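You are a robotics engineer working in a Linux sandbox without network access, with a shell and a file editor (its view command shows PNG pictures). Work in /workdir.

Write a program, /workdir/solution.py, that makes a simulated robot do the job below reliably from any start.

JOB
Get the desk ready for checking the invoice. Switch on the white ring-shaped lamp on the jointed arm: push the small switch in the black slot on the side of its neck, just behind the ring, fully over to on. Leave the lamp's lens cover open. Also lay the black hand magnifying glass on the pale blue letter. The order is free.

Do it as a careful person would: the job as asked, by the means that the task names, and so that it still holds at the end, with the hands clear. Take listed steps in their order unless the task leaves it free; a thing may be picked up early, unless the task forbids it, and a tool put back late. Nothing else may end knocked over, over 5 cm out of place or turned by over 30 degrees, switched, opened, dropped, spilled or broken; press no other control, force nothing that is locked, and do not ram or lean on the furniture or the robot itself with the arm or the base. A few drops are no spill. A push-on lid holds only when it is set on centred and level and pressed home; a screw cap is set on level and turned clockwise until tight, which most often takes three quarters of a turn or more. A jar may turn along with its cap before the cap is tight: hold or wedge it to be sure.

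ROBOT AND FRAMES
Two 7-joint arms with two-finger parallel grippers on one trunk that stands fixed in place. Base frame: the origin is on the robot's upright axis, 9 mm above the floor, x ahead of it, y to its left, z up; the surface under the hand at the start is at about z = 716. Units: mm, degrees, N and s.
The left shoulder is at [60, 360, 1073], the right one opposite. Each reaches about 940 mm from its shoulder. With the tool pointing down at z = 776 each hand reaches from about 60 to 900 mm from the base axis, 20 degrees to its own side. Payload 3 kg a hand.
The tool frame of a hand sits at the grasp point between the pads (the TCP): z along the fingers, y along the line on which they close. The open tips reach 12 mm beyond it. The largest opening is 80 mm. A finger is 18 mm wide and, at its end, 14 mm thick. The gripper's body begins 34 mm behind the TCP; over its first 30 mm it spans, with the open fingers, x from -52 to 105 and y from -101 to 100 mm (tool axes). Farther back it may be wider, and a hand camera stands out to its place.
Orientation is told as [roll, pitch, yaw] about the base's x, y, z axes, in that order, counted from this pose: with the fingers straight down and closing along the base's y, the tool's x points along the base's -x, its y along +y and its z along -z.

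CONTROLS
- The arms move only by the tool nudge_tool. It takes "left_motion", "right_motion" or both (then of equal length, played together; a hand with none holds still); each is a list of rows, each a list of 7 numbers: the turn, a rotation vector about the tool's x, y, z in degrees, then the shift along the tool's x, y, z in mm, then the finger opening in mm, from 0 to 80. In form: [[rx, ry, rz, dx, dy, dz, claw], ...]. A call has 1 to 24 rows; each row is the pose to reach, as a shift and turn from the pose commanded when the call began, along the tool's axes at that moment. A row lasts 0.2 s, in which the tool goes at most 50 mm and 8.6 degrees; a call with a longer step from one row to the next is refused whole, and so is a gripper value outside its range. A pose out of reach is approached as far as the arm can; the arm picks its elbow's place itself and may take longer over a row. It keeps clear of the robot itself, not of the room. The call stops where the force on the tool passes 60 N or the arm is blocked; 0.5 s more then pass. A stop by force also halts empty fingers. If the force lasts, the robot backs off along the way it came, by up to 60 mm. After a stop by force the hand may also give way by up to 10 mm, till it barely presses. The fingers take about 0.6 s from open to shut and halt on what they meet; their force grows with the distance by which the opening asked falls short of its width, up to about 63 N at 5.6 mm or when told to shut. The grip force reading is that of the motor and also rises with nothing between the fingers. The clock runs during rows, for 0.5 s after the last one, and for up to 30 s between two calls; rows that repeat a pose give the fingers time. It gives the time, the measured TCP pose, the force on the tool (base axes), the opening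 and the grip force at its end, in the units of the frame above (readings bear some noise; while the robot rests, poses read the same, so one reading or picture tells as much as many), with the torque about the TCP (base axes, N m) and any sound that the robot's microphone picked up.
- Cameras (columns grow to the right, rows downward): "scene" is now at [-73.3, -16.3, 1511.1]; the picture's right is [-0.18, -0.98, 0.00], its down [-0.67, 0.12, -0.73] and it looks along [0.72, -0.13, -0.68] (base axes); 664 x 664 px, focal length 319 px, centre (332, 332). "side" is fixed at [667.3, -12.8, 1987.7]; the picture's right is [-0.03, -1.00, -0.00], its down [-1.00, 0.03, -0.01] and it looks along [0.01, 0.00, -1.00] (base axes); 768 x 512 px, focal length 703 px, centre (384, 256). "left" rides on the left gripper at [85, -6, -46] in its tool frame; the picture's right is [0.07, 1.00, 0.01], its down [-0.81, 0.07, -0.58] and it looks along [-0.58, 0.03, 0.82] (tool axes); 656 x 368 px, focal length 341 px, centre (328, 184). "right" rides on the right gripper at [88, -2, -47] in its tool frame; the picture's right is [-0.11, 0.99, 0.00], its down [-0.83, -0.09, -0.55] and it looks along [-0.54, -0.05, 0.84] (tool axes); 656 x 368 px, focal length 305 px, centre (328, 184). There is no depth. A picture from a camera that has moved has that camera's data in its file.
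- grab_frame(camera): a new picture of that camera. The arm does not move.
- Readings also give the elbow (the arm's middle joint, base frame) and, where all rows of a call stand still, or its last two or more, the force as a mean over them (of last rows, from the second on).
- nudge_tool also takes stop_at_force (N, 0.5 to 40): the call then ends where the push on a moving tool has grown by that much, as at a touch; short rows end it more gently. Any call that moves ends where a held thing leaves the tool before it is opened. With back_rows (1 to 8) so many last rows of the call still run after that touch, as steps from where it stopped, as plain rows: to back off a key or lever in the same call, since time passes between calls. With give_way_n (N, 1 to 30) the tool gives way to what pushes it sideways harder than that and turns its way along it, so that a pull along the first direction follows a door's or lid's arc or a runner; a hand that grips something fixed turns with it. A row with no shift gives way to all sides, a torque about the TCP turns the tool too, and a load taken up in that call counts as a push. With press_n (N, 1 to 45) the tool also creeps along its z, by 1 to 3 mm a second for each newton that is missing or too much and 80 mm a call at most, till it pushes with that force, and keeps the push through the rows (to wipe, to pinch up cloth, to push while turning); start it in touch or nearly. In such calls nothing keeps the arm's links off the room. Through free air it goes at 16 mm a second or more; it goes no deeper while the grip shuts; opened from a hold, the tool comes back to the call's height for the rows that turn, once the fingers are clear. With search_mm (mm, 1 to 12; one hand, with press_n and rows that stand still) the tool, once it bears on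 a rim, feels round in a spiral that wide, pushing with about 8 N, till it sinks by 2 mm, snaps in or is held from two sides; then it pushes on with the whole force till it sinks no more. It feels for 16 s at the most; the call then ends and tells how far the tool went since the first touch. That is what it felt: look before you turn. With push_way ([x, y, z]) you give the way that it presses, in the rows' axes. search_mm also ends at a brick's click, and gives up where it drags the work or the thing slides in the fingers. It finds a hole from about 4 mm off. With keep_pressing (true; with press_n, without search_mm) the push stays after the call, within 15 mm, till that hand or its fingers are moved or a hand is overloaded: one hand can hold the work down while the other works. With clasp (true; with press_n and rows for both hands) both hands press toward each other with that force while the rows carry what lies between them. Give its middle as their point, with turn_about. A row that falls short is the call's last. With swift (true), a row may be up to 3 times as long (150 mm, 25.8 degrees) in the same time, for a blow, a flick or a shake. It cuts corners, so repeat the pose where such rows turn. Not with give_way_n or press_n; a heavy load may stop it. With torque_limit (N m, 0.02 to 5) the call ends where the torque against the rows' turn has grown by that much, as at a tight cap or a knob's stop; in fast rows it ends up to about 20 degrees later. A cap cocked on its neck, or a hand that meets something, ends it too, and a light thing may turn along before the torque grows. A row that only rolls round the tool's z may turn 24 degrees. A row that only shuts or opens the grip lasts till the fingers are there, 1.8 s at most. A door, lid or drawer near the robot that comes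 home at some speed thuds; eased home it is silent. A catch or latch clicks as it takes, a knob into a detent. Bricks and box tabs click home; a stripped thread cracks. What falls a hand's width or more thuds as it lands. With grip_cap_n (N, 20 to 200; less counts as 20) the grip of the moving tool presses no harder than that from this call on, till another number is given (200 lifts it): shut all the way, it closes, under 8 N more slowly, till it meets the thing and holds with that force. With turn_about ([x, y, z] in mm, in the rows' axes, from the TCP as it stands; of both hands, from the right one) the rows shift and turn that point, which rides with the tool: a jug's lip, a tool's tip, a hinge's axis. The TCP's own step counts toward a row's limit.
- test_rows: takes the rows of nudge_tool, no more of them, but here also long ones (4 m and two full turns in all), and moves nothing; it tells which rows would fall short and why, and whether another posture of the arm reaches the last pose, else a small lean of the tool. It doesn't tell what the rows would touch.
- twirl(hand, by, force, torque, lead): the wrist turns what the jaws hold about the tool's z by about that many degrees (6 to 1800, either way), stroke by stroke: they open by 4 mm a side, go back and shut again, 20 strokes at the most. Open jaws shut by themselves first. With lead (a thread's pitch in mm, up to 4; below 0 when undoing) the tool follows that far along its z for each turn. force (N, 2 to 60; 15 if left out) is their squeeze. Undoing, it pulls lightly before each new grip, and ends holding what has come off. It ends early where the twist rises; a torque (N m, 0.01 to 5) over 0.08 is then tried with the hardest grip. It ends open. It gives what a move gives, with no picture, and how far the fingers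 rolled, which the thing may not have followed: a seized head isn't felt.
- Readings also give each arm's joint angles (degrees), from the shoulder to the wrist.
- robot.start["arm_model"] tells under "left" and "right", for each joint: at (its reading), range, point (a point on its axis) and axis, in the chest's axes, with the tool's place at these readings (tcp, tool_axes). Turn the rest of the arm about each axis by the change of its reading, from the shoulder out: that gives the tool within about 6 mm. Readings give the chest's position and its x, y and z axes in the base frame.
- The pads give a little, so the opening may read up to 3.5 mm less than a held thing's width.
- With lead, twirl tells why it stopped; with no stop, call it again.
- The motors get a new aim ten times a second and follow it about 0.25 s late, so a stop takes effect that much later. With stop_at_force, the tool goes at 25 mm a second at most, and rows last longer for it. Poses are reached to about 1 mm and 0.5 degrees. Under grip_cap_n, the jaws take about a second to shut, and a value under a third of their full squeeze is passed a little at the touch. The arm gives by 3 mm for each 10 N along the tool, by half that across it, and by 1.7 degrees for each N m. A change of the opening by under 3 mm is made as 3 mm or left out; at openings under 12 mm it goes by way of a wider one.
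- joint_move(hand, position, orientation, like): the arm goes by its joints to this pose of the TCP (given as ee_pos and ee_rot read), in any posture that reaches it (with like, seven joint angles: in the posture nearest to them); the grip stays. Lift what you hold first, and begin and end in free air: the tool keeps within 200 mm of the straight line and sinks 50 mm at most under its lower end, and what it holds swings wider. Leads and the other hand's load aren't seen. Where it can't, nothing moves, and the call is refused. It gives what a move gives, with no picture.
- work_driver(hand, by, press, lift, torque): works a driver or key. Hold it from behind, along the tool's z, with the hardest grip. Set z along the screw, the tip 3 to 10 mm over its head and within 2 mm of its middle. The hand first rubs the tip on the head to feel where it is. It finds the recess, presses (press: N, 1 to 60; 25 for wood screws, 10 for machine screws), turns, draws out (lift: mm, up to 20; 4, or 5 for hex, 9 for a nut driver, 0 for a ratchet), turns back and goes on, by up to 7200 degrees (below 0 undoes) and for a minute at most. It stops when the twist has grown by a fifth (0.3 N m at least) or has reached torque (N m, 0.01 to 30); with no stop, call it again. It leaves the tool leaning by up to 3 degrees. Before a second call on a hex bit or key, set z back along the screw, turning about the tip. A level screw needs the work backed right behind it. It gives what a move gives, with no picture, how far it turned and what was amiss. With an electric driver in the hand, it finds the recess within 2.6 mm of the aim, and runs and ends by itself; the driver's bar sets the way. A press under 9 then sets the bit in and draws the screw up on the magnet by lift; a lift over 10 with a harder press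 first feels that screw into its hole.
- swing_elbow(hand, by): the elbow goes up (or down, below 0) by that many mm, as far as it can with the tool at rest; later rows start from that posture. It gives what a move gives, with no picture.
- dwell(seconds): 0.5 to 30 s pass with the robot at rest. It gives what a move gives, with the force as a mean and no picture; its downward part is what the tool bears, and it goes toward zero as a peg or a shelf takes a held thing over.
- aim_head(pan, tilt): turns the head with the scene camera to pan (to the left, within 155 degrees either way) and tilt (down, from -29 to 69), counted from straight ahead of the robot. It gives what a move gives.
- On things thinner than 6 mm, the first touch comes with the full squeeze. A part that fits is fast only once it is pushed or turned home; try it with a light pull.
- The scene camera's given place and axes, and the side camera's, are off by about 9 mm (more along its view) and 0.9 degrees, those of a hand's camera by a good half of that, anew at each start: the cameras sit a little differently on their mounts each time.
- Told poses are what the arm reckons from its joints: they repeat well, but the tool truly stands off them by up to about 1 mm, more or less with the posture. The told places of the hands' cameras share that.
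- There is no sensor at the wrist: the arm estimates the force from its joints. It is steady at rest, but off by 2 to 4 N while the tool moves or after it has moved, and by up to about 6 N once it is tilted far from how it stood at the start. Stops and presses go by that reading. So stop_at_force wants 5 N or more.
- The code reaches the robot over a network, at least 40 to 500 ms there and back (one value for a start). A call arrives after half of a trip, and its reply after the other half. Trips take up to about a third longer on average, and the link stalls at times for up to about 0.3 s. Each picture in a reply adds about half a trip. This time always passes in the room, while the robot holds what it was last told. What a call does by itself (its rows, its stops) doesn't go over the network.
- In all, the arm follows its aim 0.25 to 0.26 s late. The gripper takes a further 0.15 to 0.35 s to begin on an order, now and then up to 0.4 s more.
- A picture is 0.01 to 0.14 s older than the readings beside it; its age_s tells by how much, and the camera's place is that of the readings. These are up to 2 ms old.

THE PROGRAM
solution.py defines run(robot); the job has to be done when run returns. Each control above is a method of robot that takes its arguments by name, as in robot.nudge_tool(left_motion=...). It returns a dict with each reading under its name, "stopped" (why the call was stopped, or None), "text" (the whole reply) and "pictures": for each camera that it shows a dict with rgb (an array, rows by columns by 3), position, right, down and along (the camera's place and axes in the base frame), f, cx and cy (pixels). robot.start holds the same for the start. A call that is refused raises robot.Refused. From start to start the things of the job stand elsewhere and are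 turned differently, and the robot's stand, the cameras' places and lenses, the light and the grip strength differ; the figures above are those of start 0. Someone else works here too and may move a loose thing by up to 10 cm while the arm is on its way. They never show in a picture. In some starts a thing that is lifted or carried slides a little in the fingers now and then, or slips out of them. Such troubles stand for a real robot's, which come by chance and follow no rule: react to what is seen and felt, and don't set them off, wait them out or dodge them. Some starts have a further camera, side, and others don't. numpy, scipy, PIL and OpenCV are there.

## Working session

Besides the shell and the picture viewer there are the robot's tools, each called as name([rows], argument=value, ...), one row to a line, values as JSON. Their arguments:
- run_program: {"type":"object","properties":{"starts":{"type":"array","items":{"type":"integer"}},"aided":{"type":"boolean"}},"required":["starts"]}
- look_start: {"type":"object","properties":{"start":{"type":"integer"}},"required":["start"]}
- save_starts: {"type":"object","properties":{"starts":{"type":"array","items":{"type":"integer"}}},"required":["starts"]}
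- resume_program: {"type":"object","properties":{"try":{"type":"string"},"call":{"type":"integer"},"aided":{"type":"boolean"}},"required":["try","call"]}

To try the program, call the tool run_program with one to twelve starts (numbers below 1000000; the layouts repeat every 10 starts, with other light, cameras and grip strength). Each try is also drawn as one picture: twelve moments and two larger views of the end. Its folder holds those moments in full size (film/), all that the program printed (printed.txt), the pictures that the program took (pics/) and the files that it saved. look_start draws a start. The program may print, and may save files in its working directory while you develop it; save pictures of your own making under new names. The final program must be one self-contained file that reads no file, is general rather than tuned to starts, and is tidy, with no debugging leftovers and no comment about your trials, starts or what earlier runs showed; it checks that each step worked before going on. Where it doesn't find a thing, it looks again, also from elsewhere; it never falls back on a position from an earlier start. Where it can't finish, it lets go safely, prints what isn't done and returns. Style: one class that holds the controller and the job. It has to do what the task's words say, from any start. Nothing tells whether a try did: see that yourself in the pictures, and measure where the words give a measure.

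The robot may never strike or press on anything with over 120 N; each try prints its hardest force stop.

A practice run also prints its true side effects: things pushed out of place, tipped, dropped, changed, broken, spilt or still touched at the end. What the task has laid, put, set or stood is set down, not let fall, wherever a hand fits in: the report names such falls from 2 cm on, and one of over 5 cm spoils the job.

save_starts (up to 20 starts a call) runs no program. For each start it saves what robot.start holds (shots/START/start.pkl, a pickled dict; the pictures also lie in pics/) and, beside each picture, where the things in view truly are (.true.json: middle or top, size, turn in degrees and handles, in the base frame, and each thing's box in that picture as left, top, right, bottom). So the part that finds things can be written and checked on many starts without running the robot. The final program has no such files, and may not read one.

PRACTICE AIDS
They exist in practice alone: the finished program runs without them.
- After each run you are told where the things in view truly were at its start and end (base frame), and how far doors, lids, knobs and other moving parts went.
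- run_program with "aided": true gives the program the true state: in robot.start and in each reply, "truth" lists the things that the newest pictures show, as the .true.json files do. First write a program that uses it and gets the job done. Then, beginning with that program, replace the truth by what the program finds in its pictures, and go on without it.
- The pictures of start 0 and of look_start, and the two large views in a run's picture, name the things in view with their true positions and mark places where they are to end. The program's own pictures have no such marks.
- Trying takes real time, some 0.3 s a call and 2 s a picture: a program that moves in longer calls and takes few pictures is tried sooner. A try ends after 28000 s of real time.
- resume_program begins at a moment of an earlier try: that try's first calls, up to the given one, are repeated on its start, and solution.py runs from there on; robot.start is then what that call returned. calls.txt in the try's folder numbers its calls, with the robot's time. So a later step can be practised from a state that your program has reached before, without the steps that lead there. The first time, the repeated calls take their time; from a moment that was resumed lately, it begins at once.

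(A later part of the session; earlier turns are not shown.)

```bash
SQUARE_TO_SLOT = ([0.0, 0.88, 0.47], 190, 7, [-0.89, 0, 0.45])

# Balls (x, y, z, radius) in the tool's axes that enclose fingers, gripper, camera and wrist.
HAND_BALLS = np.array([[0, -45, -5, 22], [0, 45, -5, 22], [0, -65, -74, 44], [0, 0, -74, 44],
                       [0, 65, -74, 44], [85, 0, -55, 30], [0, 0, -155, 75], [0, 0, -230, 75]], float)
''')
open('vis.py','w').write(s)
E
cat > job.py <<'E'


def tool_down(place, yaw):
    """A tool pose (axes, place) with the fingers straight down."""
    return Rotation.from_euler("z", yaw, degrees=True).as_matrix() @ TOOL_DOWN, np.array(place, float)


def row_between(start, goal):
    """The turn and shift that lead from one tool pose to another, in the first one's axes."""
    turn = Rotation.from_matrix(start[0].T @ goal[0]).as_rotvec(degrees=True)
    return np.r_[turn, (goal[1] - start[1]) @ start[0]]


def part_way(start, goal, share):
    row = row_between(start, goal) * share
    return start[0] @ Rotation.from_rotvec(row[:3], degrees=True).as_matrix(), start[1] + start[0] @ row[3:]


def crowding(room, points, margin):
    """By how much the tightest of each set of points lacks this margin to other things."""
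    return np.maximum(margin - room(points), 0).max(-1)


class DeskJob:
    """Drives the robot through the job. A step that can't be done raises RuntimeError."""

    def __init__(self, robot):
        self.robot = robot
        self.state = dict(robot.start)
        self.opening = {hand: 80.0 for hand in HANDS}
        self.shoulder, self.wrist_middle, self.camera, self.mount_error = {}, {}, {}, {}
        self.lamp = None
        self.desk_z = ROUGH_DESK_Z
        self.desk_touched = False
        self.other_sheets = []
        self.holding = None
        for hand in HANDS:
            arm = robot.start["arm_model"][hand]
            self.shoulder[hand] = np.add(self.state["chest position"], arm["point"][0])
            self.wrist_middle[hand] = -np.mean(arm["range"][6]) * np.dot(arm["axis"][6], arm["tool_axes"][2])

    def run(self):
        steps = (("getting the arms and cameras ready", self.get_ready),
                 ("switching on the lamp with its cover left open", self.switch_on_lamp),
                 ("laying the magnifying glass on the blue letter", self.lay_glass))
        for name, step in steps:
            try:
                step()
            except (RuntimeError, self.robot.Refused) as trouble:
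                print(f"Not done: {name} ({trouble}).")
            try:
                self.stand_clear()
            except self.robot.Refused as trouble:
                print(f"Not done: taking the hands clear ({trouble}).")

    # ------------------------------------------------------------ moving

    def pose(self, hand):
        turn = Rotation.from_euler("xyz", self.state[f"{hand}_ee_rot"], degrees=True)
        return turn.as_matrix() @ TOOL_DOWN, np.array(self.state[f"{hand}_ee_pos"], float)

    def motion(self, hand, rows):
        return {f"{hand}_motion": [[*map(float, row), self.opening[hand]] for row in rows]}

    def nudge(self, hand, row, step=40.0, settle=0, **options):
        """Turn and shift the tool by row, in even steps, and rest there for settle rows."""
        count = max(np.linalg.norm(row[:3]) / 7.5, np.linalg.norm(row[3:]) / step, 1)
        count = min(int(np.ceil(count)), 24 - settle)
        rows = [row * min(k / count, 1) for k in range(1, count + settle + 1)]
        reply = self.robot.nudge_tool(**self.motion(hand, rows), **options)
        self.state.update(reply)
        return reply

    def shift(self, hand, by, **options):
        """Shift the tool's commanded place by a vector of the base frame."""
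        return self.nudge(hand, np.r_[0, 0, 0, by @ self.pose(hand)[0]], **options)

    def move(self, hand, goal, **options):
        """Go straight to a pose. Tells whether the tool got there."""
        reply = self.nudge(hand, row_between(self.pose(hand), goal), **options)
        rest = row_between(self.pose(hand), goal)
        return not reply["stopped"] and np.linalg.norm(rest[:3]) < 4 and np.linalg.norm(rest[3:]) < 10

    def set_fingers(self, hand, opening, **options):
        """Open or shut the fingers and wait until they are there or stand still."""
        self.opening[hand] = float(opening)
        width = np.inf
        for _ in range(4):
            before, width = width, self.nudge(hand, np.zeros(6), **options)[f"{hand}_width"]
            if abs(width - opening) < 3 or abs(width - before) < 0.5:
                break

    def reaches(self, hand, route):
        rows = [row_between(self.pose(hand), goal) for goal in route]
        try:
            return f"{hand} hand would fall short" not in self.robot.test_rows(**self.motion(hand, rows))
        except self.robot.Refused:
            return False

    def gap_to_lamp(self, hand, pose):
        """The least distance of hand, wrist and forearm from the lamp at this tool pose."""
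        if self.lamp is None:
            return np.inf
        balls = HAND_BALLS[:, :3] @ pose[0].T + pose[1]
        forearm = balls[-1] + np.outer([80, 160, 240], unit(self.shoulder[hand] + 250 * UP - balls[-1]))
        distances = np.linalg.norm(np.vstack([balls, forearm])[:, None] - lamp_hull(self.lamp), axis=2)
        return (distances.min(1) - np.r_[HAND_BALLS[:, 3], 70, 70, 70]).min()

    def can_follow(self, hand, route):
        """Whether the arm reaches these poses in turn, keeping clear of the lamp."""
        poses = [self.pose(hand), *route]
        margin = min(15.0, self.gap_to_lamp(hand, poses[0]) - 3)
        return all(self.gap_to_lamp(hand, part_way(start, goal, share)) > margin
                   for start, goal in zip(poses, route) for share in np.linspace(0.1, 1, 10)) \
            and self.reaches(hand, route)

    def bearing(self, hand, place):
        return angle_of(place - self.shoulder[hand])

    def wrist_turn(self, hand, place, yaw):
        """How far the last joint is turned when the tool points down at place with this yaw."""
        return self.wrist_middle[hand] + wrap(yaw - self.bearing(hand, place) - self.wrist_middle[hand])

    def travel(self, hand, goal, settle=0):
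        """Go to a pose through free air, by a detour if need be. Tells whether the tool got there."""
        ends = (self.pose(hand), goal)
        middle = (ends[0][1] + goal[1]) / 2
        turns = [self.wrist_turn(hand, place, angle_of(axes[:, 1]) - 90) for axes, place in ends]
        yaw = self.bearing(hand, middle) + np.mean(turns)
        drawn_in = self.shoulder[hand] + 360 * heading(self.bearing(hand, middle))
        drawn_in[2] = max(ends[0][1][2], goal[1][2])
        routes = [[tool_down(middle, yaw), goal], [tool_down(drawn_in, yaw), goal]]
        if abs(turns[0] - turns[1]) < 140:
            routes.insert(0, [goal])
        for route in routes:
            if self.can_follow(hand, route):
                return all(self.move(hand, pose, settle=settle if pose is goal else 0) for pose in route)
        return False

    def lower_to_touch(self, hand, lowest, expected):
        """Lower the tool until it touches. Gives the TCP's height there, or None without a touch.

        A stop above the expected height counts only if it comes again at the same place.
        """
        touch = np.inf
        for _ in range(4):
            reply = self.shift(hand, (lowest - self.pose(hand)[1][2]) * UP, step=2.5, stop_at_force=6)
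            if not reply["stopped"]:
                return None
            before, touch = touch, self.pose(hand)[1][2]
            if touch < expected or before - touch < 2:
                break
            self.shift(hand, 4 * UP)
        return touch

    def let_go(self, hand):
        """Open the fingers where they are and draw them out upward."""
        self.set_fingers(hand, GRASP_OPENING - 4)
        self.holding = None
        self.shift(hand, 120 * UP, step=25)

    def stand_clear(self):
        """Set down what is held and park both hands high beside the trunk."""
        if self.holding:
            self.lower_to_touch(self.holding, self.desk_z + TIP - 5, self.desk_z + TIP + 15)
            self.let_go(self.holding)
        for hand, side in zip(HANDS, (25.0, -25.0)):
            axes, place = self.pose(hand)
            if place[2] < self.desk_z + 110 or self.gap_to_lamp(hand, (axes, place)) < 5:
                self.shift(hand, -100 * axes[:, 2], step=25)
            parked = tool_down(self.shoulder[hand] + 380 * heading(side) + 220 * UP, side)
            if np.linalg.norm(place - parked[1]) > 15 and not self.travel(hand, parked):
                print(f"The {hand} hand did not get to its parking place.")

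    # ------------------------------------------------------------ looking

    def look(self, camera):
        picture = self.robot.grab_frame(camera=camera)["pictures"][camera]
        if camera not in HANDS:
            return make_view(picture)
        return make_view(picture, self.pose(camera), self.state[f"{camera}_width"], self.mount_error[camera])

    def get_ready(self):
        """Learn how each hand's camera sits on its hand."""
        for hand in HANDS:
            self.mount_error[hand] = np.zeros(6)
            view = self.look(hand)
            axes, place = view.tool
            self.camera[hand] = (axes.T @ view.axes, (view.eye - place) @ axes)
            self.mount_error[hand][:3] = camera_shift(view)

    def overviews(self):
        """Pictures of the head's camera: as it stands, and then turned about."""
        yield self.look("scene")
        pan = self.robot.start["head pan, tilt"][0]
        for turn in (35, -35, 0):
            self.state.update(self.robot.aim_head(pan=float(np.clip(pan + turn, -150, 150)), tilt=42.0))
            yield self.look("scene")

    def look_down(self, hand, target, height, swings):
        """A hand's picture of a place on the desk, with the first wrist turn that works, or None."""
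        camera_axes, camera_place = self.camera[hand]
        self.opening[hand] = 80.0
        for drawn_back in (0, 70):
            for swing in swings:
                axes, _ = tool_down(target, self.bearing(hand, target) + swing)
                sight = axes @ camera_axes[:, 2]
                eye = np.r_[target[:2], self.desk_z] + sight * height / sight[2]
                place = eye - axes @ camera_place - drawn_back * heading(self.bearing(hand, target))
                if self.travel(hand, (axes, place), settle=1):
                    return self.look(hand)
        return None

    def survey(self, hand, near):
        """Wide pictures of the desk within a hand's reach with their middles, the nearest first."""
        targets = self.shoulder[hand] + 560 * heading(self.bearing(hand, near) + np.array([0.0, -35, 35, -70, 70]))
        for target in targets:
            view = self.look_down(hand, target, 480, (0, 25, -25))
            if view:
                yield view, np.r_[target[:2], self.desk_z]

    # ------------------------------------------------------------ the lamp

    def switch_on_lamp(self):
        self.lamp = self.search_lamp()
        hand = self.hand_for_lamp()
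        for depth in (0.0, 2.0, -1.5, 3.5):
            if self.measure_lamp(hand) == "on":
                break
            self.push_switch(hand, depth)
            if self.check_lamp(hand):
                break
        else:
            raise RuntimeError("the switch did not stay at on")
        print("The lamp is switched on.")

    def search_lamp(self):
        def views():
            yield from self.overviews()
            ahead = 800 * heading(self.robot.start["head pan, tilt"][0])
            for hand in HANDS:
                place = self.shoulder[hand] + 330 * heading(self.bearing(hand, ahead)) + 260 * UP
                axes, _ = tool_down(place, self.bearing(hand, ahead))
                raised = axes @ Rotation.from_euler("y", -20, degrees=True).as_matrix()
                if self.travel(hand, (raised, place), settle=1):
                    yield self.look(hand)

        for view in views():
            lamp, match = find_lamp(view)
            if match > 0.6:
                return lamp
        raise RuntimeError("the lamp was not found")

    def push_pose(self, along, out):
        """The fingers pointing square at the neck's side, with their narrow face toward the ring."""
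        way, side, _ = lamp_axes(self.lamp)
        return np.column_stack([-way, np.cross(side, way), -side]), on_lamp(self.lamp, [along, out, 0])

    def lamp_view_pose(self, hand, stance, toward_robot=0.0):
        way, distance, aim, top = stance
        knob, axes = self.lamp[:3], lamp_axes(self.lamp)
        eye = knob + distance * unit(unit(way) @ axes + toward_robot * unit(self.shoulder[hand] - knob))
        sight = unit(knob + aim * axes[0] - eye)
        right = unit(np.cross(sight, top @ axes))
        camera_axes, camera_place = self.camera[hand]
        tool = np.column_stack([right, np.cross(sight, right), sight]) @ camera_axes.T
        return Rotation.from_matrix(tool).as_matrix(), eye - tool @ camera_place

    def hand_for_lamp(self):
        wrist = on_lamp(self.lamp, 200 * OUT)
        hands = sorted(HANDS, key=lambda hand: np.linalg.norm(wrist - self.shoulder[hand]))
        for hand in hands:
            route = [self.lamp_view_pose(hand, WHOLE_HEAD), self.push_pose(-30, 70)]
            if self.gap_to_lamp(hand, route[1]) > 10 and self.reaches(hand, route + [self.push_pose(10, TIP)]):
                return hand
        return hands[0]

    def look_at_lamp(self, hand, stance):
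        """A hand's picture of the lamp from about this stance, or None."""
        self.opening[hand] = 80.0
        for toward_robot in (0.0, 0.2, 0.45):
            if self.travel(hand, self.lamp_view_pose(hand, stance, toward_robot), settle=2):
                return self.look(hand)
        return None

    def measure_lamp(self, hand):
        """Find the lamp's exact pose from several sides. Tells whether it is 'on' or 'off'."""
        for _ in range(2):
            whole = self.look_at_lamp(hand, WHOLE_HEAD)
            if not whole:
                raise RuntimeError("no hand can get a look at the switch")
            lamp, match = settle_lamp(self.lamp, [whole], [edge_field(whole, 3.0)], [18, 18, 18, 3, 2], 4000)
            if match > 0.35:
                self.lamp = lamp
                close = [self.look_at_lamp(hand, stance) for stance in (*SWITCH_VIEWS, SQUARE_TO_SLOT)]
                views = [whole] + [view for view in close if view]
                fields = [edge_field(view, 2.5) for view in views]
                lamp, _ = settle_lamp(lamp, views, fields, [4, 4, 4, 1.5, 1.5], 600)
                lamp, error, slot_found = fit_lamp(lamp, views)
                behind, _ = bare_slot(remounted(views[-1], error), lamp)
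                if slot_found > 0.6 or behind > SWITCH_TRAVEL - 1:
                    self.lamp = lamp
                    self.mount_error[hand] += error
                    return "on" if behind > SWITCH_TRAVEL - 1 else "off"
            self.stand_clear()
            self.lamp = self.search_lamp()
        raise RuntimeError("the switch was not found")

    def push_switch(self, hand, depth):
        """Push the knob toward the ring with the side of the shut fingers, until it has clicked over.

        The lamp's arm gives before a stiff switch does, so the stroke may be longer than the slot.
        """
        way, side, _ = lamp_axes(self.lamp)
        behind, out = -27.0, SLOT_FACE + TIP + 2.7 - depth
        self.opening[hand] = 0.0
        if not self.move(hand, self.push_pose(behind, 60), step=25):
            raise RuntimeError("the switch is out of reach")
        self.set_fingers(hand, 0.0)
        self.move(hand, self.push_pose(behind, out + 12), step=15, settle=1)
        if not self.move(hand, self.push_pose(behind, out), step=3, settle=1, stop_at_force=8):
            self.shift(hand, 2 * side)
        at_rest = np.array(self.state[f"{hand}_ft_force"])
        stroke, hardest = 0.0, 0.0
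        for step in [12.0] + [3.0] * 14:
            reply = self.shift(hand, step * way, step=3)
            resistance = (at_rest - reply[f"{hand}_ft_force"]) @ way
            stroke, hardest = stroke + step, max(hardest, resistance)
            if "click" in str(reply.get("heard")):
                self.shift(hand, 2 * way, step=2)
                break
            if reply["stopped"] or resistance > 48 or (stroke > 40 and resistance < max(3, hardest / 2)):
                break
        self.shift(hand, -10 * way, step=5)
        self.shift(hand, 60 * side, step=20)

    def check_lamp(self, hand):
        """Look whether the knob is at the slot's far end, and that the cover still stands open."""
        views = [self.look_at_lamp(hand, stance) for stance in (SQUARE_TO_SLOT, WHOLE_HEAD)]
        views = [view for view in views if view]
        if not views:
            return False
        fields = [edge_field(view, 2.5) for view in views]
        self.lamp, _ = settle_lamp(self.lamp, views, fields, [5, 5, 12, 1, 1.5], 2000)
        if bare_slot(views[0], self.lamp)[0] < SWITCH_TRAVEL - 1:
            return False
        if cover_angle(views, self.lamp) < 80:
            raise RuntimeError("the lamp is on, but its cover is not seen to be open")
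        return True

    # ------------------------------------------------------------ the magnifying glass

    def lay_glass(self):
        letter_place, glass_place = self.rough_places()
        hand = self.nearest_hand(letter_place, glass_place)
        for tries_left in range(5, -1, -1):
            letter, glass, letter_views = self.measure_letter(hand, letter_place)
            letter_place = letter.middle
            if glass and (np.abs(on_sheet(letter, glass.middle)) < (42, 32)).all():
                print("The magnifying glass lies on the blue letter.")
                return
            if tries_left:
                glass_place = self.bring_glass(hand, letter, letter_views, glass.middle if glass else glass_place)
        raise RuntimeError("it did not come to lie there")

    def nearest_hand(self, *places):
        return min(HANDS, key=lambda hand: level_distance(np.array(places), self.shoulder[hand]).max())

    def rough_places(self):
        """Where to begin looking for the letter and for the magnifier, from the head's camera."""
        ahead = 700 * heading(self.robot.start["head pan, tilt"][0]) + self.desk_z * UP
        view = self.look("scene")
        glass = find_glass(view, ahead, 640)
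        sheets = find_sheets(view, ahead + LETTER_TOP * UP, 480, glass)
        letter_place = bluest(sheets[:2], [view]).middle if sheets else ahead
        return letter_place, glass.middle if glass else letter_place

    def blue_letter_in(self, views, middle, wide_views=()):
        """The blue letter and the magnifier as these views show them; either may be None."""
        middle = np.r_[middle[:2], self.desk_z]
        found = [glass for glass in (find_glass(view, middle, 320) for view in views) if glass]
        glass = max(found, key=lambda glass: glass.match, default=None)
        sheets = best_apart([sheet for view in views
                             for sheet in find_sheets(view, middle + LETTER_TOP * UP, 340, glass)])
        sheets = [sheet for sheet in sheets if sheet.match > LEAST_SHEET_MATCH]
        if not sheets:
            return None, glass
        letter = bluest(sheets, [*views, *wide_views])
        if len(sheets) > 1:
            self.other_sheets = [sheet.middle for sheet in sheets if sheet is not letter]
        elif any(level_distance(letter.middle, other) < 50 for other in self.other_sheets):
            return None, glass
        return letter, glass

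    def measure_letter(self, hand, near):
        """The blue letter, the magnifier if it lies close to it, and the views that showed them."""
        def guesses():
            if self.other_sheets:
                yield near, []
            first = [(self.look_down(hand, near, 390, (0, -20, 20)), near)]
            for view, middle in chain(first, self.survey(hand, near)):
                letter = self.blue_letter_in([view], middle)[0] if view else None
                if letter or middle is near:
                    yield letter.middle if letter else near, [view] if view else []

        for place, wide_views in guesses():
            views = [self.look_down(hand, place, 250, swings) for swings in ((35, 15), (-30, -10))]
            views = [view for view in views if view]
            if len(views) == 2 and not self.desk_touched:
                height = surface_height(*views, np.r_[place[:2], self.desk_z])
                self.desk_z = self.desk_z if height is None else height - LETTER_TOP
            letter, glass = self.blue_letter_in(views, place, wide_views)
            if letter:
                return letter, glass, views + wide_views
        raise RuntimeError("the blue letter was not found")

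    def measure_glass(self, hand, near):
        """The magnifier, seen last along its handle, and the views that showed it."""
        first = [(self.look_down(hand, near, 300, (0, 25, -25)), np.r_[near[:2], self.desk_z])]
        for view, middle in chain(first, self.survey(hand, near)):
            rough = find_glass(view, middle, 420) if view else None
            if not rough:
                continue
            swing = wrap(2 * (angle_of(rough.way) - self.bearing(hand, rough.middle))) / 2
            for height in (240, 380):
                close = self.look_down(hand, rough.middle, height, (swing, swing / 2, 0))
                glass = find_glass(close, rough.middle, 260) if close else None
                if glass:
                    return glass, [view, close]
        raise RuntimeError("the magnifying glass was not found")

    def bring_glass(self, hand, letter, letter_views, near):
        """Pick the magnifier up and lay it on the letter. Gives the place where it was let go or lost."""
        previous = None
        for _ in range(4):
            glass, views = self.measure_glass(hand, near)
            unmoved = previous is not None and level_distance(glass.ring, previous.ring) < 6
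            plan = self.plan_transfer(hand, glass, letter, views + letter_views)
            if self.pick_up(hand, glass, plan, check_by_eye=not unmoved):
                self.carry(hand, plan)
                return self.pose(hand)[1]
            previous, near = glass, glass.middle
        raise RuntimeError("the magnifying glass could not be picked up")

    def plan_transfer(self, hand, glass, letter, views):
        """Choose the grasp, the lie on the letter and the way there, clear of what stands about.

        Gives the three stations as (place, yaw), and the height to carry at.
        """
        between = np.r_[(glass.middle + letter.middle)[:2] / 2, self.desk_z]
        low = room_on_desk(views, between, glass, (15, 30, 45, 60))
        high = room_on_desk(views, between, glass, (50, 65))
        grasp = glass.middle + GRASP_OFFSET * glass.way
        ring = (glass.ring - grasp) @ glass.way
        outline = np.vstack([44 * heading(np.arange(0.0, 360, 30))[:, :2] + [ring, 0],
                             grid(np.linspace(-20, glass.length / 2 - GRASP_OFFSET, 4), [-11, 11])])
        held = np.vstack([outline, grid([-12, 12], [-48, 48])])
        body = np.vstack([grid([-32, 0, 32], np.linspace(-100, 100, 7)), grid([-105, -70], [-22, 22])])

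        lies = grid(np.arange(0, 360, 6), [0, 180], np.arange(-24, 25, 8), np.arange(-18, 19, 6))
        angles, flips, offsets = lies[:, 0], lies[:, 1], lies[:, 2:]
        places = laid_out(offsets, letter.middle, angle_of(letter.way)) + GRASP_OFFSET * heading(angles)
        grasp_turns = self.wrist_turn(hand, grasp, angle_of(glass.way) + flips)
        place_turns = self.wrist_turn(hand, places, angles + flips)
        grasp_yaws = self.bearing(hand, grasp) + grasp_turns
        place_yaws = self.bearing(hand, places) + place_turns
        overhang = np.abs(on_sheet(letter, laid_out(outline, places, angles))) - np.divide(LETTER_SIZE, 2)
        cost = (np.linalg.norm(offsets, axis=1) * 0.8 + np.maximum(overhang.max(2), 0).mean(1)
                + 2 * crowding(low, laid_out(held, places, angles), 18)
                + 2 * crowding(high, laid_out(body, places, place_yaws), 12)
                + crowding(high, laid_out(body, grasp, grasp_yaws), 12)
                + np.maximum(level_distance(places, self.shoulder[hand]) - 765, 0)
                + 0.01 * np.abs(place_yaws - grasp_yaws))
        for turns in (grasp_turns, place_turns):
            cost += 0.1 * np.maximum(np.abs(turns) - 90, 0) + 1e3 * (np.abs(turns - self.wrist_middle[hand]) > 150)

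        for _ in range(20):
            best = cost.argmin()
            first, last = (grasp, grasp_yaws[best]), (places[best], place_yaws[best])
            via, lift = self.plan_carry(first, last, held * np.cos(np.radians(flips[best])), low)
            route = [self.above(station, height) for station, height in
                     ((first, 120), (first, TIP), (via, TIP + lift), (last, TIP + lift), (last, TIP))]
            if self.can_follow(hand, [self.half_turned(hand, route[0]), *route]):
                return SimpleNamespace(first=first, via=via, last=last, lift=lift)
            cost += 15 * ((np.abs(wrap(angles - angles[best])) < 15) & (flips == flips[best]))
            cost += 15 * (level_distance(places, places[best]) < 10)
        raise RuntimeError("the arm can't take it to the letter")

    @staticmethod
    def plan_carry(first, last, held, room):
        """A station on the way that leads the held shape round other things, and the lift it needs."""
        choices = grid(np.arange(-120, 121, 20), [0.2, 0.5, 0.8])
        aside = np.cross(UP, unit(last[0] - first[0]))
        vias = (first[0] + last[0]) / 2 + choices[:, :1] * aside
        yaws = first[1] + choices[:, 1] * (last[1] - first[1])
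        tightness = np.array([crowding(room, laid_out(held, vias + share * (place - vias),
                                                      yaws + share * (yaw - yaws)), 25)
                              for place, yaw in (first, last) for share in np.linspace(0, 0.9, 10)])
        too_far = np.maximum(np.abs(yaws - first[1]), np.abs(yaws - last[1])) > 150
        best = (tightness.max(0) + tightness.mean(0) + 0.05 * np.abs(choices[:, 0])
                + 3 * np.abs(choices[:, 1] - 0.5) + 1e3 * too_far).argmin()
        return (vias[best], yaws[best]), 35.0 if tightness[:, best].max() < 22 else 48.0

    def above(self, station, height):
        place, yaw = station
        return tool_down(np.r_[place[:2], self.desk_z + height], yaw)

    def grips_handle(self, hand):
        return 8 < self.state[f"{hand}_width"] < 34

    def pick_up(self, hand, glass, plan, check_by_eye):
        """Feel for the desk on both sides of the handle and grip it. Backs off if it is not there."""
        def still_there():
            return not check_by_eye or glass_in_place(self.look(hand), glass)

        self.opening[hand] = GRASP_OPENING
        if not self.travel(hand, self.above(plan.first, 120)):
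            return False
        if self.move(hand, self.above(plan.first, 55), step=20, settle=1) and still_there():
            highest = self.desk_z + TIP + (5 if self.desk_touched else 12)
            touch = self.lower_to_touch(hand, self.desk_z + TIP - 25, highest)
            if touch is not None:
                self.shift(hand, 2.5 * UP)
                if (touch < highest or not check_by_eye) and still_there():
                    self.set_fingers(hand, 0.0, grip_cap_n=40)
                    if self.grips_handle(hand):
                        self.holding, self.desk_z, self.desk_touched = hand, touch - TIP, True
                        return True
        self.let_go(hand)
        return False

    def carry(self, hand, plan):
        """Carry the magnifier low over the desk, set it down on the letter and let go.

        If it comes to rest on something higher than the letter, it is taken back instead.
        """
        def follow(*stations):
            return all(self.move(hand, self.above(station, TIP + 2 + plan.lift), step=22)
                       and self.grips_handle(hand) for station in stations)

        lowest, highest = self.desk_z + TIP - 5, self.desk_z + TIP + LETTER_TOP + 14
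        follow(plan.first, plan.via, plan.last)
        if self.grips_handle(hand):
            touch = self.lower_to_touch(hand, lowest, highest)
            if self.grips_handle(hand) and touch is not None and touch > highest:
                follow(plan.last, plan.via, plan.first)
                self.lower_to_touch(hand, lowest, highest)
            self.shift(hand, 1.0 * UP)
        self.let_go(hand)


def run(robot):
    DeskJob(robot).run()
E
python3 - <<'E'
import os; os.chdir('/workdir')
def edit(f,*pairs):
    s=open(f).read()
    for a,b in pairs:
        assert s.count(a)==1,(f,a,s.count(a))
        s=s.replace(a,b)
    open(f,'w').write(s)
open('ed.py','w').write('''def edit(f,*pairs):
    s=open(f).read()
    for a,b in pairs:
        assert s.count(a)==1,(f,a,s.count(a))
        s=s.replace(a,b)
    open(f,'w').write(s)
''')
edit('vis.py',('from types import','from itertools import chain\nfrom types import'),
('LETTER_TOP = 5.0\n','LETTER_TOP = 5.0\nLEAST_SHEET_MATCH = 0.7\n'),
('def make_view(picture, tool=None, opening=None):','def make_view(picture, tool=None, opening=None, mount_error=np.zeros(6)):'),
('    if tool is not None:\n','    if tool is not None:\n        view = remounted(view, mount_error)\n'))
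s=open('job.py').read(); a=s.index('    def travel('); b=s.index('    def lower_to_touch')
s=s[:a]+'''    def half_turned(self, hand, goal):
        """The pose half way to goal with the fingers down, the last joint going the way it can."""
        ends = (self.pose(hand), goal)
        middle = (ends[0][1] + goal[1]) / 2
        turns = [self.wrist_turn(hand, place, angle_of(axes[:, 1]) - 90) for axes, place in ends]
        return tool_down(middle, self.bearing(hand, middle) + np.mean(turns))

    def travel(self, hand, goal, settle=0):
        """Go to a pose through free air, by a detour if need be. Tells whether the tool got there."""
        start, (axes, middle) = self.pose(hand), self.half_turned(hand, goal)
        drawn_in = self.shoulder[hand] + 360 * heading(self.bearing(hand, middle))
        drawn_in[2] = max(start[1][2], goal[1][2])
        routes = [[(axes, middle), goal], [(axes, drawn_in), goal]]
        if np.linalg.norm(row_between(start, goal)[:3]) < 120:
            routes.insert(0, [goal])
        for route in routes:
            if self.can_follow(hand, route):
                return all(self.move(hand, pose, settle=settle if pose is goal else 0) for pose in route)
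        return False

'''+s[b:]
open('job.py','w').write(s)
E
cat > dbg.py <<'E'


def run(robot):
    import pickle
    log, lines = [], []
    def short(x):
        if isinstance(x, np.ndarray): return str(np.round(x, 1).tolist()) if x.size < 8 else 'A'
        if isinstance(x, SimpleNamespace): return 'V' if hasattr(x, 'rgb') else '{' + ' '.join(f'{k}={short(v)}' for k, v in vars(x).items()) + '}'
        if isinstance(x, (tuple, list)): return '(' + ','.join(map(short, x)) + ')'
        if isinstance(x, (float, np.floating)): return f'{x:.2f}'
        return str(x)
    class Proxy:
        start, Refused = robot.start, robot.Refused
        def __getattr__(self, name):
            def call(**k):
                if len(lines) > 2500: raise SystemExit('cap')
                o = getattr(robot, name)(**k)
                h = 'left' if 'left_motion' in k else 'right'
                if name == 'grab_frame':
                    c = k['camera']; p = o['pictures'][c]
                    log.append(dict(cam=c, tag=len(log), pic=dict(p, rgb=cv2.imencode('.png', p['rgb'])[1]), err=np.copy(job.mount_error.get(c, 0)), state={a: b for a, b in job.state.items() if a != 'pictures'}))
                    lines.append(f'  grab {c} #{len(log) - 1}')
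                elif name == 'test_rows': lines.append('  test ' + o['text'][:200])
                else: lines.append(f"  {name} {o['t']} {h} {o[h + '_ee_pos']} {o[h + '_ee_rot']} F{o[h + '_ft_force']} w{o[h + '_width']} q{np.round(o[h + '_joint angles']).astype(int).tolist()} {o.get('heard') or ''} {(o['stopped'] or '')[:110]}")
                return o
            return call
    def traced(f, name):
        def g(*a, **k):
            r = f(*a, **k); lines.append(f'{name} -> {short(r)}'); return r
        return g
    for n in 'find_lamp fit_lamp bare_slot cover_angle surface_height find_glass find_sheets glass_in_place camera_shift bluest'.split(): globals()[n] = traced(globals()[n], n)
    for n in 'hand_for_lamp measure_lamp push_switch check_lamp rough_places measure_letter measure_glass plan_transfer pick_up lower_to_touch'.split(): setattr(DeskJob, n, traced(getattr(DeskJob, n), n))
    job = DeskJob(Proxy())
    try: job.run()
    finally:
        pickle.dump(log, open('log.pkl', 'wb')); open('trace.txt', 'w').write('\n'.join(lines))
E
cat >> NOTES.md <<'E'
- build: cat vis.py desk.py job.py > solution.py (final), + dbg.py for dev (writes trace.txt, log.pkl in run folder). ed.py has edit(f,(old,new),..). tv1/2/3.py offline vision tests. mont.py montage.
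E
python3 - <<'E'
import os; os.chdir('/workdir')
from ed import edit
edit('tv3.py',(' b{s.blueness:.3f}',''),("rep(find_letters(e['v'],np.r_[c[:2]+20,724 if e['tag']=='D0' else z],320)","rep(find_sheets(e['v'],np.r_[c[:2]+20,724 if e['tag']=='D0' else z],320,find_glass(e['v'],np.r_[c[:2],z-5],300))"),("surface_height(L[0]['v']","surface_height(L[1]['v']"),('handle_in_place','glass_in_place'),("            else: g=","            elif e['tag']!='M1': g="),(",round(time.time()-t0,1))",",end=' ')"))
E
python3 tv3.py
```

```text
004_start0 -2.0 3.0
   D0 157,85 m1.43 | 6,1 m1.12 | 207,58 m0.62    D2 163,85 m1.48 | 3,1 m1.26 | 221,2 m0.77    E 163,85 m1.48 | 3,1 m1.01 | 222,14 m0.82     D0 3,-0,-1 m0.97 M0 3,-1,-1 m0.98 place True E 4,0,6 m0.89
004_start8 2.0 7.0
   D0 189,4 m1.23 | 7,1 m1.10 | 261,7 m0.47    D2 183,4 m1.42 | 2,2 m1.31 | 201,89 m0.32    E 184,3 m1.46 | 3,0 m0.99 | 239,69 m0.65     D0 2,2,-6 m0.97 M0 3,2,-5 m0.99 place True E 4,2,-7 m0.94
006_start12 3.0 8.0
   D0 204,10 m1.37 | 8,1 m1.23 | 258,34 m0.50    D2 197,10 m1.47 | 1,2 m1.33 | 250,10 m0.45    E 197,10 m1.48 | 4,1 m0.93 | 251,68 m0.61     D0 3,-0,-8 m0.94 M0 3,-0,-8 m0.96 place False E 3,-3,-4 m0.94
006_start13 1.0 6.0
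   D0 190,8 m1.16 | 8,1 m1.07 | 247,29 m0.40    D2 181,8 m1.45 | 3,1 m1.33 | 197,88 m0.39    E 179,8 m1.43 | 2,1 m1.05 | 198,85 m0.40     D0 3,2,-2 m0.94 M0 4,1,-2 m0.95 place True E 1,0,3 m0.95
006_start14 -4.0 2.0
   D0 244,87 m1.42 | 3,0 m1.12 | 203,84 m0.41    D2 2,0 m1.32 | 209,45 m0.58 | 234,45 m0.57    E 2,0 m1.30 | 236,87 m1.02     D0 6,1,-5 m1.00 M0 3,2,-6 m1.00 place False E none
006_start15 -3.0 3.0
   D0 190,6 m1.42 | 11,0 m1.26 | 238,30 m0.51    D2 2,0 m1.40 | 178,6 m1.19 | 230,78 m0.77    E 181,9 m1.22 | 4,0 m1.09 | 220,15 m0.78     D0 3,1,4 m0.98 M0 3,-1,3 m0.94 place True E 7,1,8 m0.88
006_start16 -3.0 2.0
   D0 167,4 m1.34 | 6,2 m0.94 | 241,2 m0.53    D2 171,4 m1.44 | 3,1 m1.21 | 222,86 m0.54    E 2,2 m1.32 | 169,4 m1.13 | 234,58 m0.76     D0 3,-0,-5 m0.96 M0 1,-0,-5 m0.97 place False E none
006_start17 -3.0 3.0
   D0 161,6 m1.42 | 8,0 m1.20 | 210,15 m0.58    D2 171,6 m1.36 | 2,0 m1.19 | 168,42 m0.47    E 167,7 m1.37 | 1,2 m0.93 | 169,43 m0.38     D0 5,-4,-4 m0.98 M0 5,-3,-3 m0.99 place True E 3,-1,3 m0.92
```

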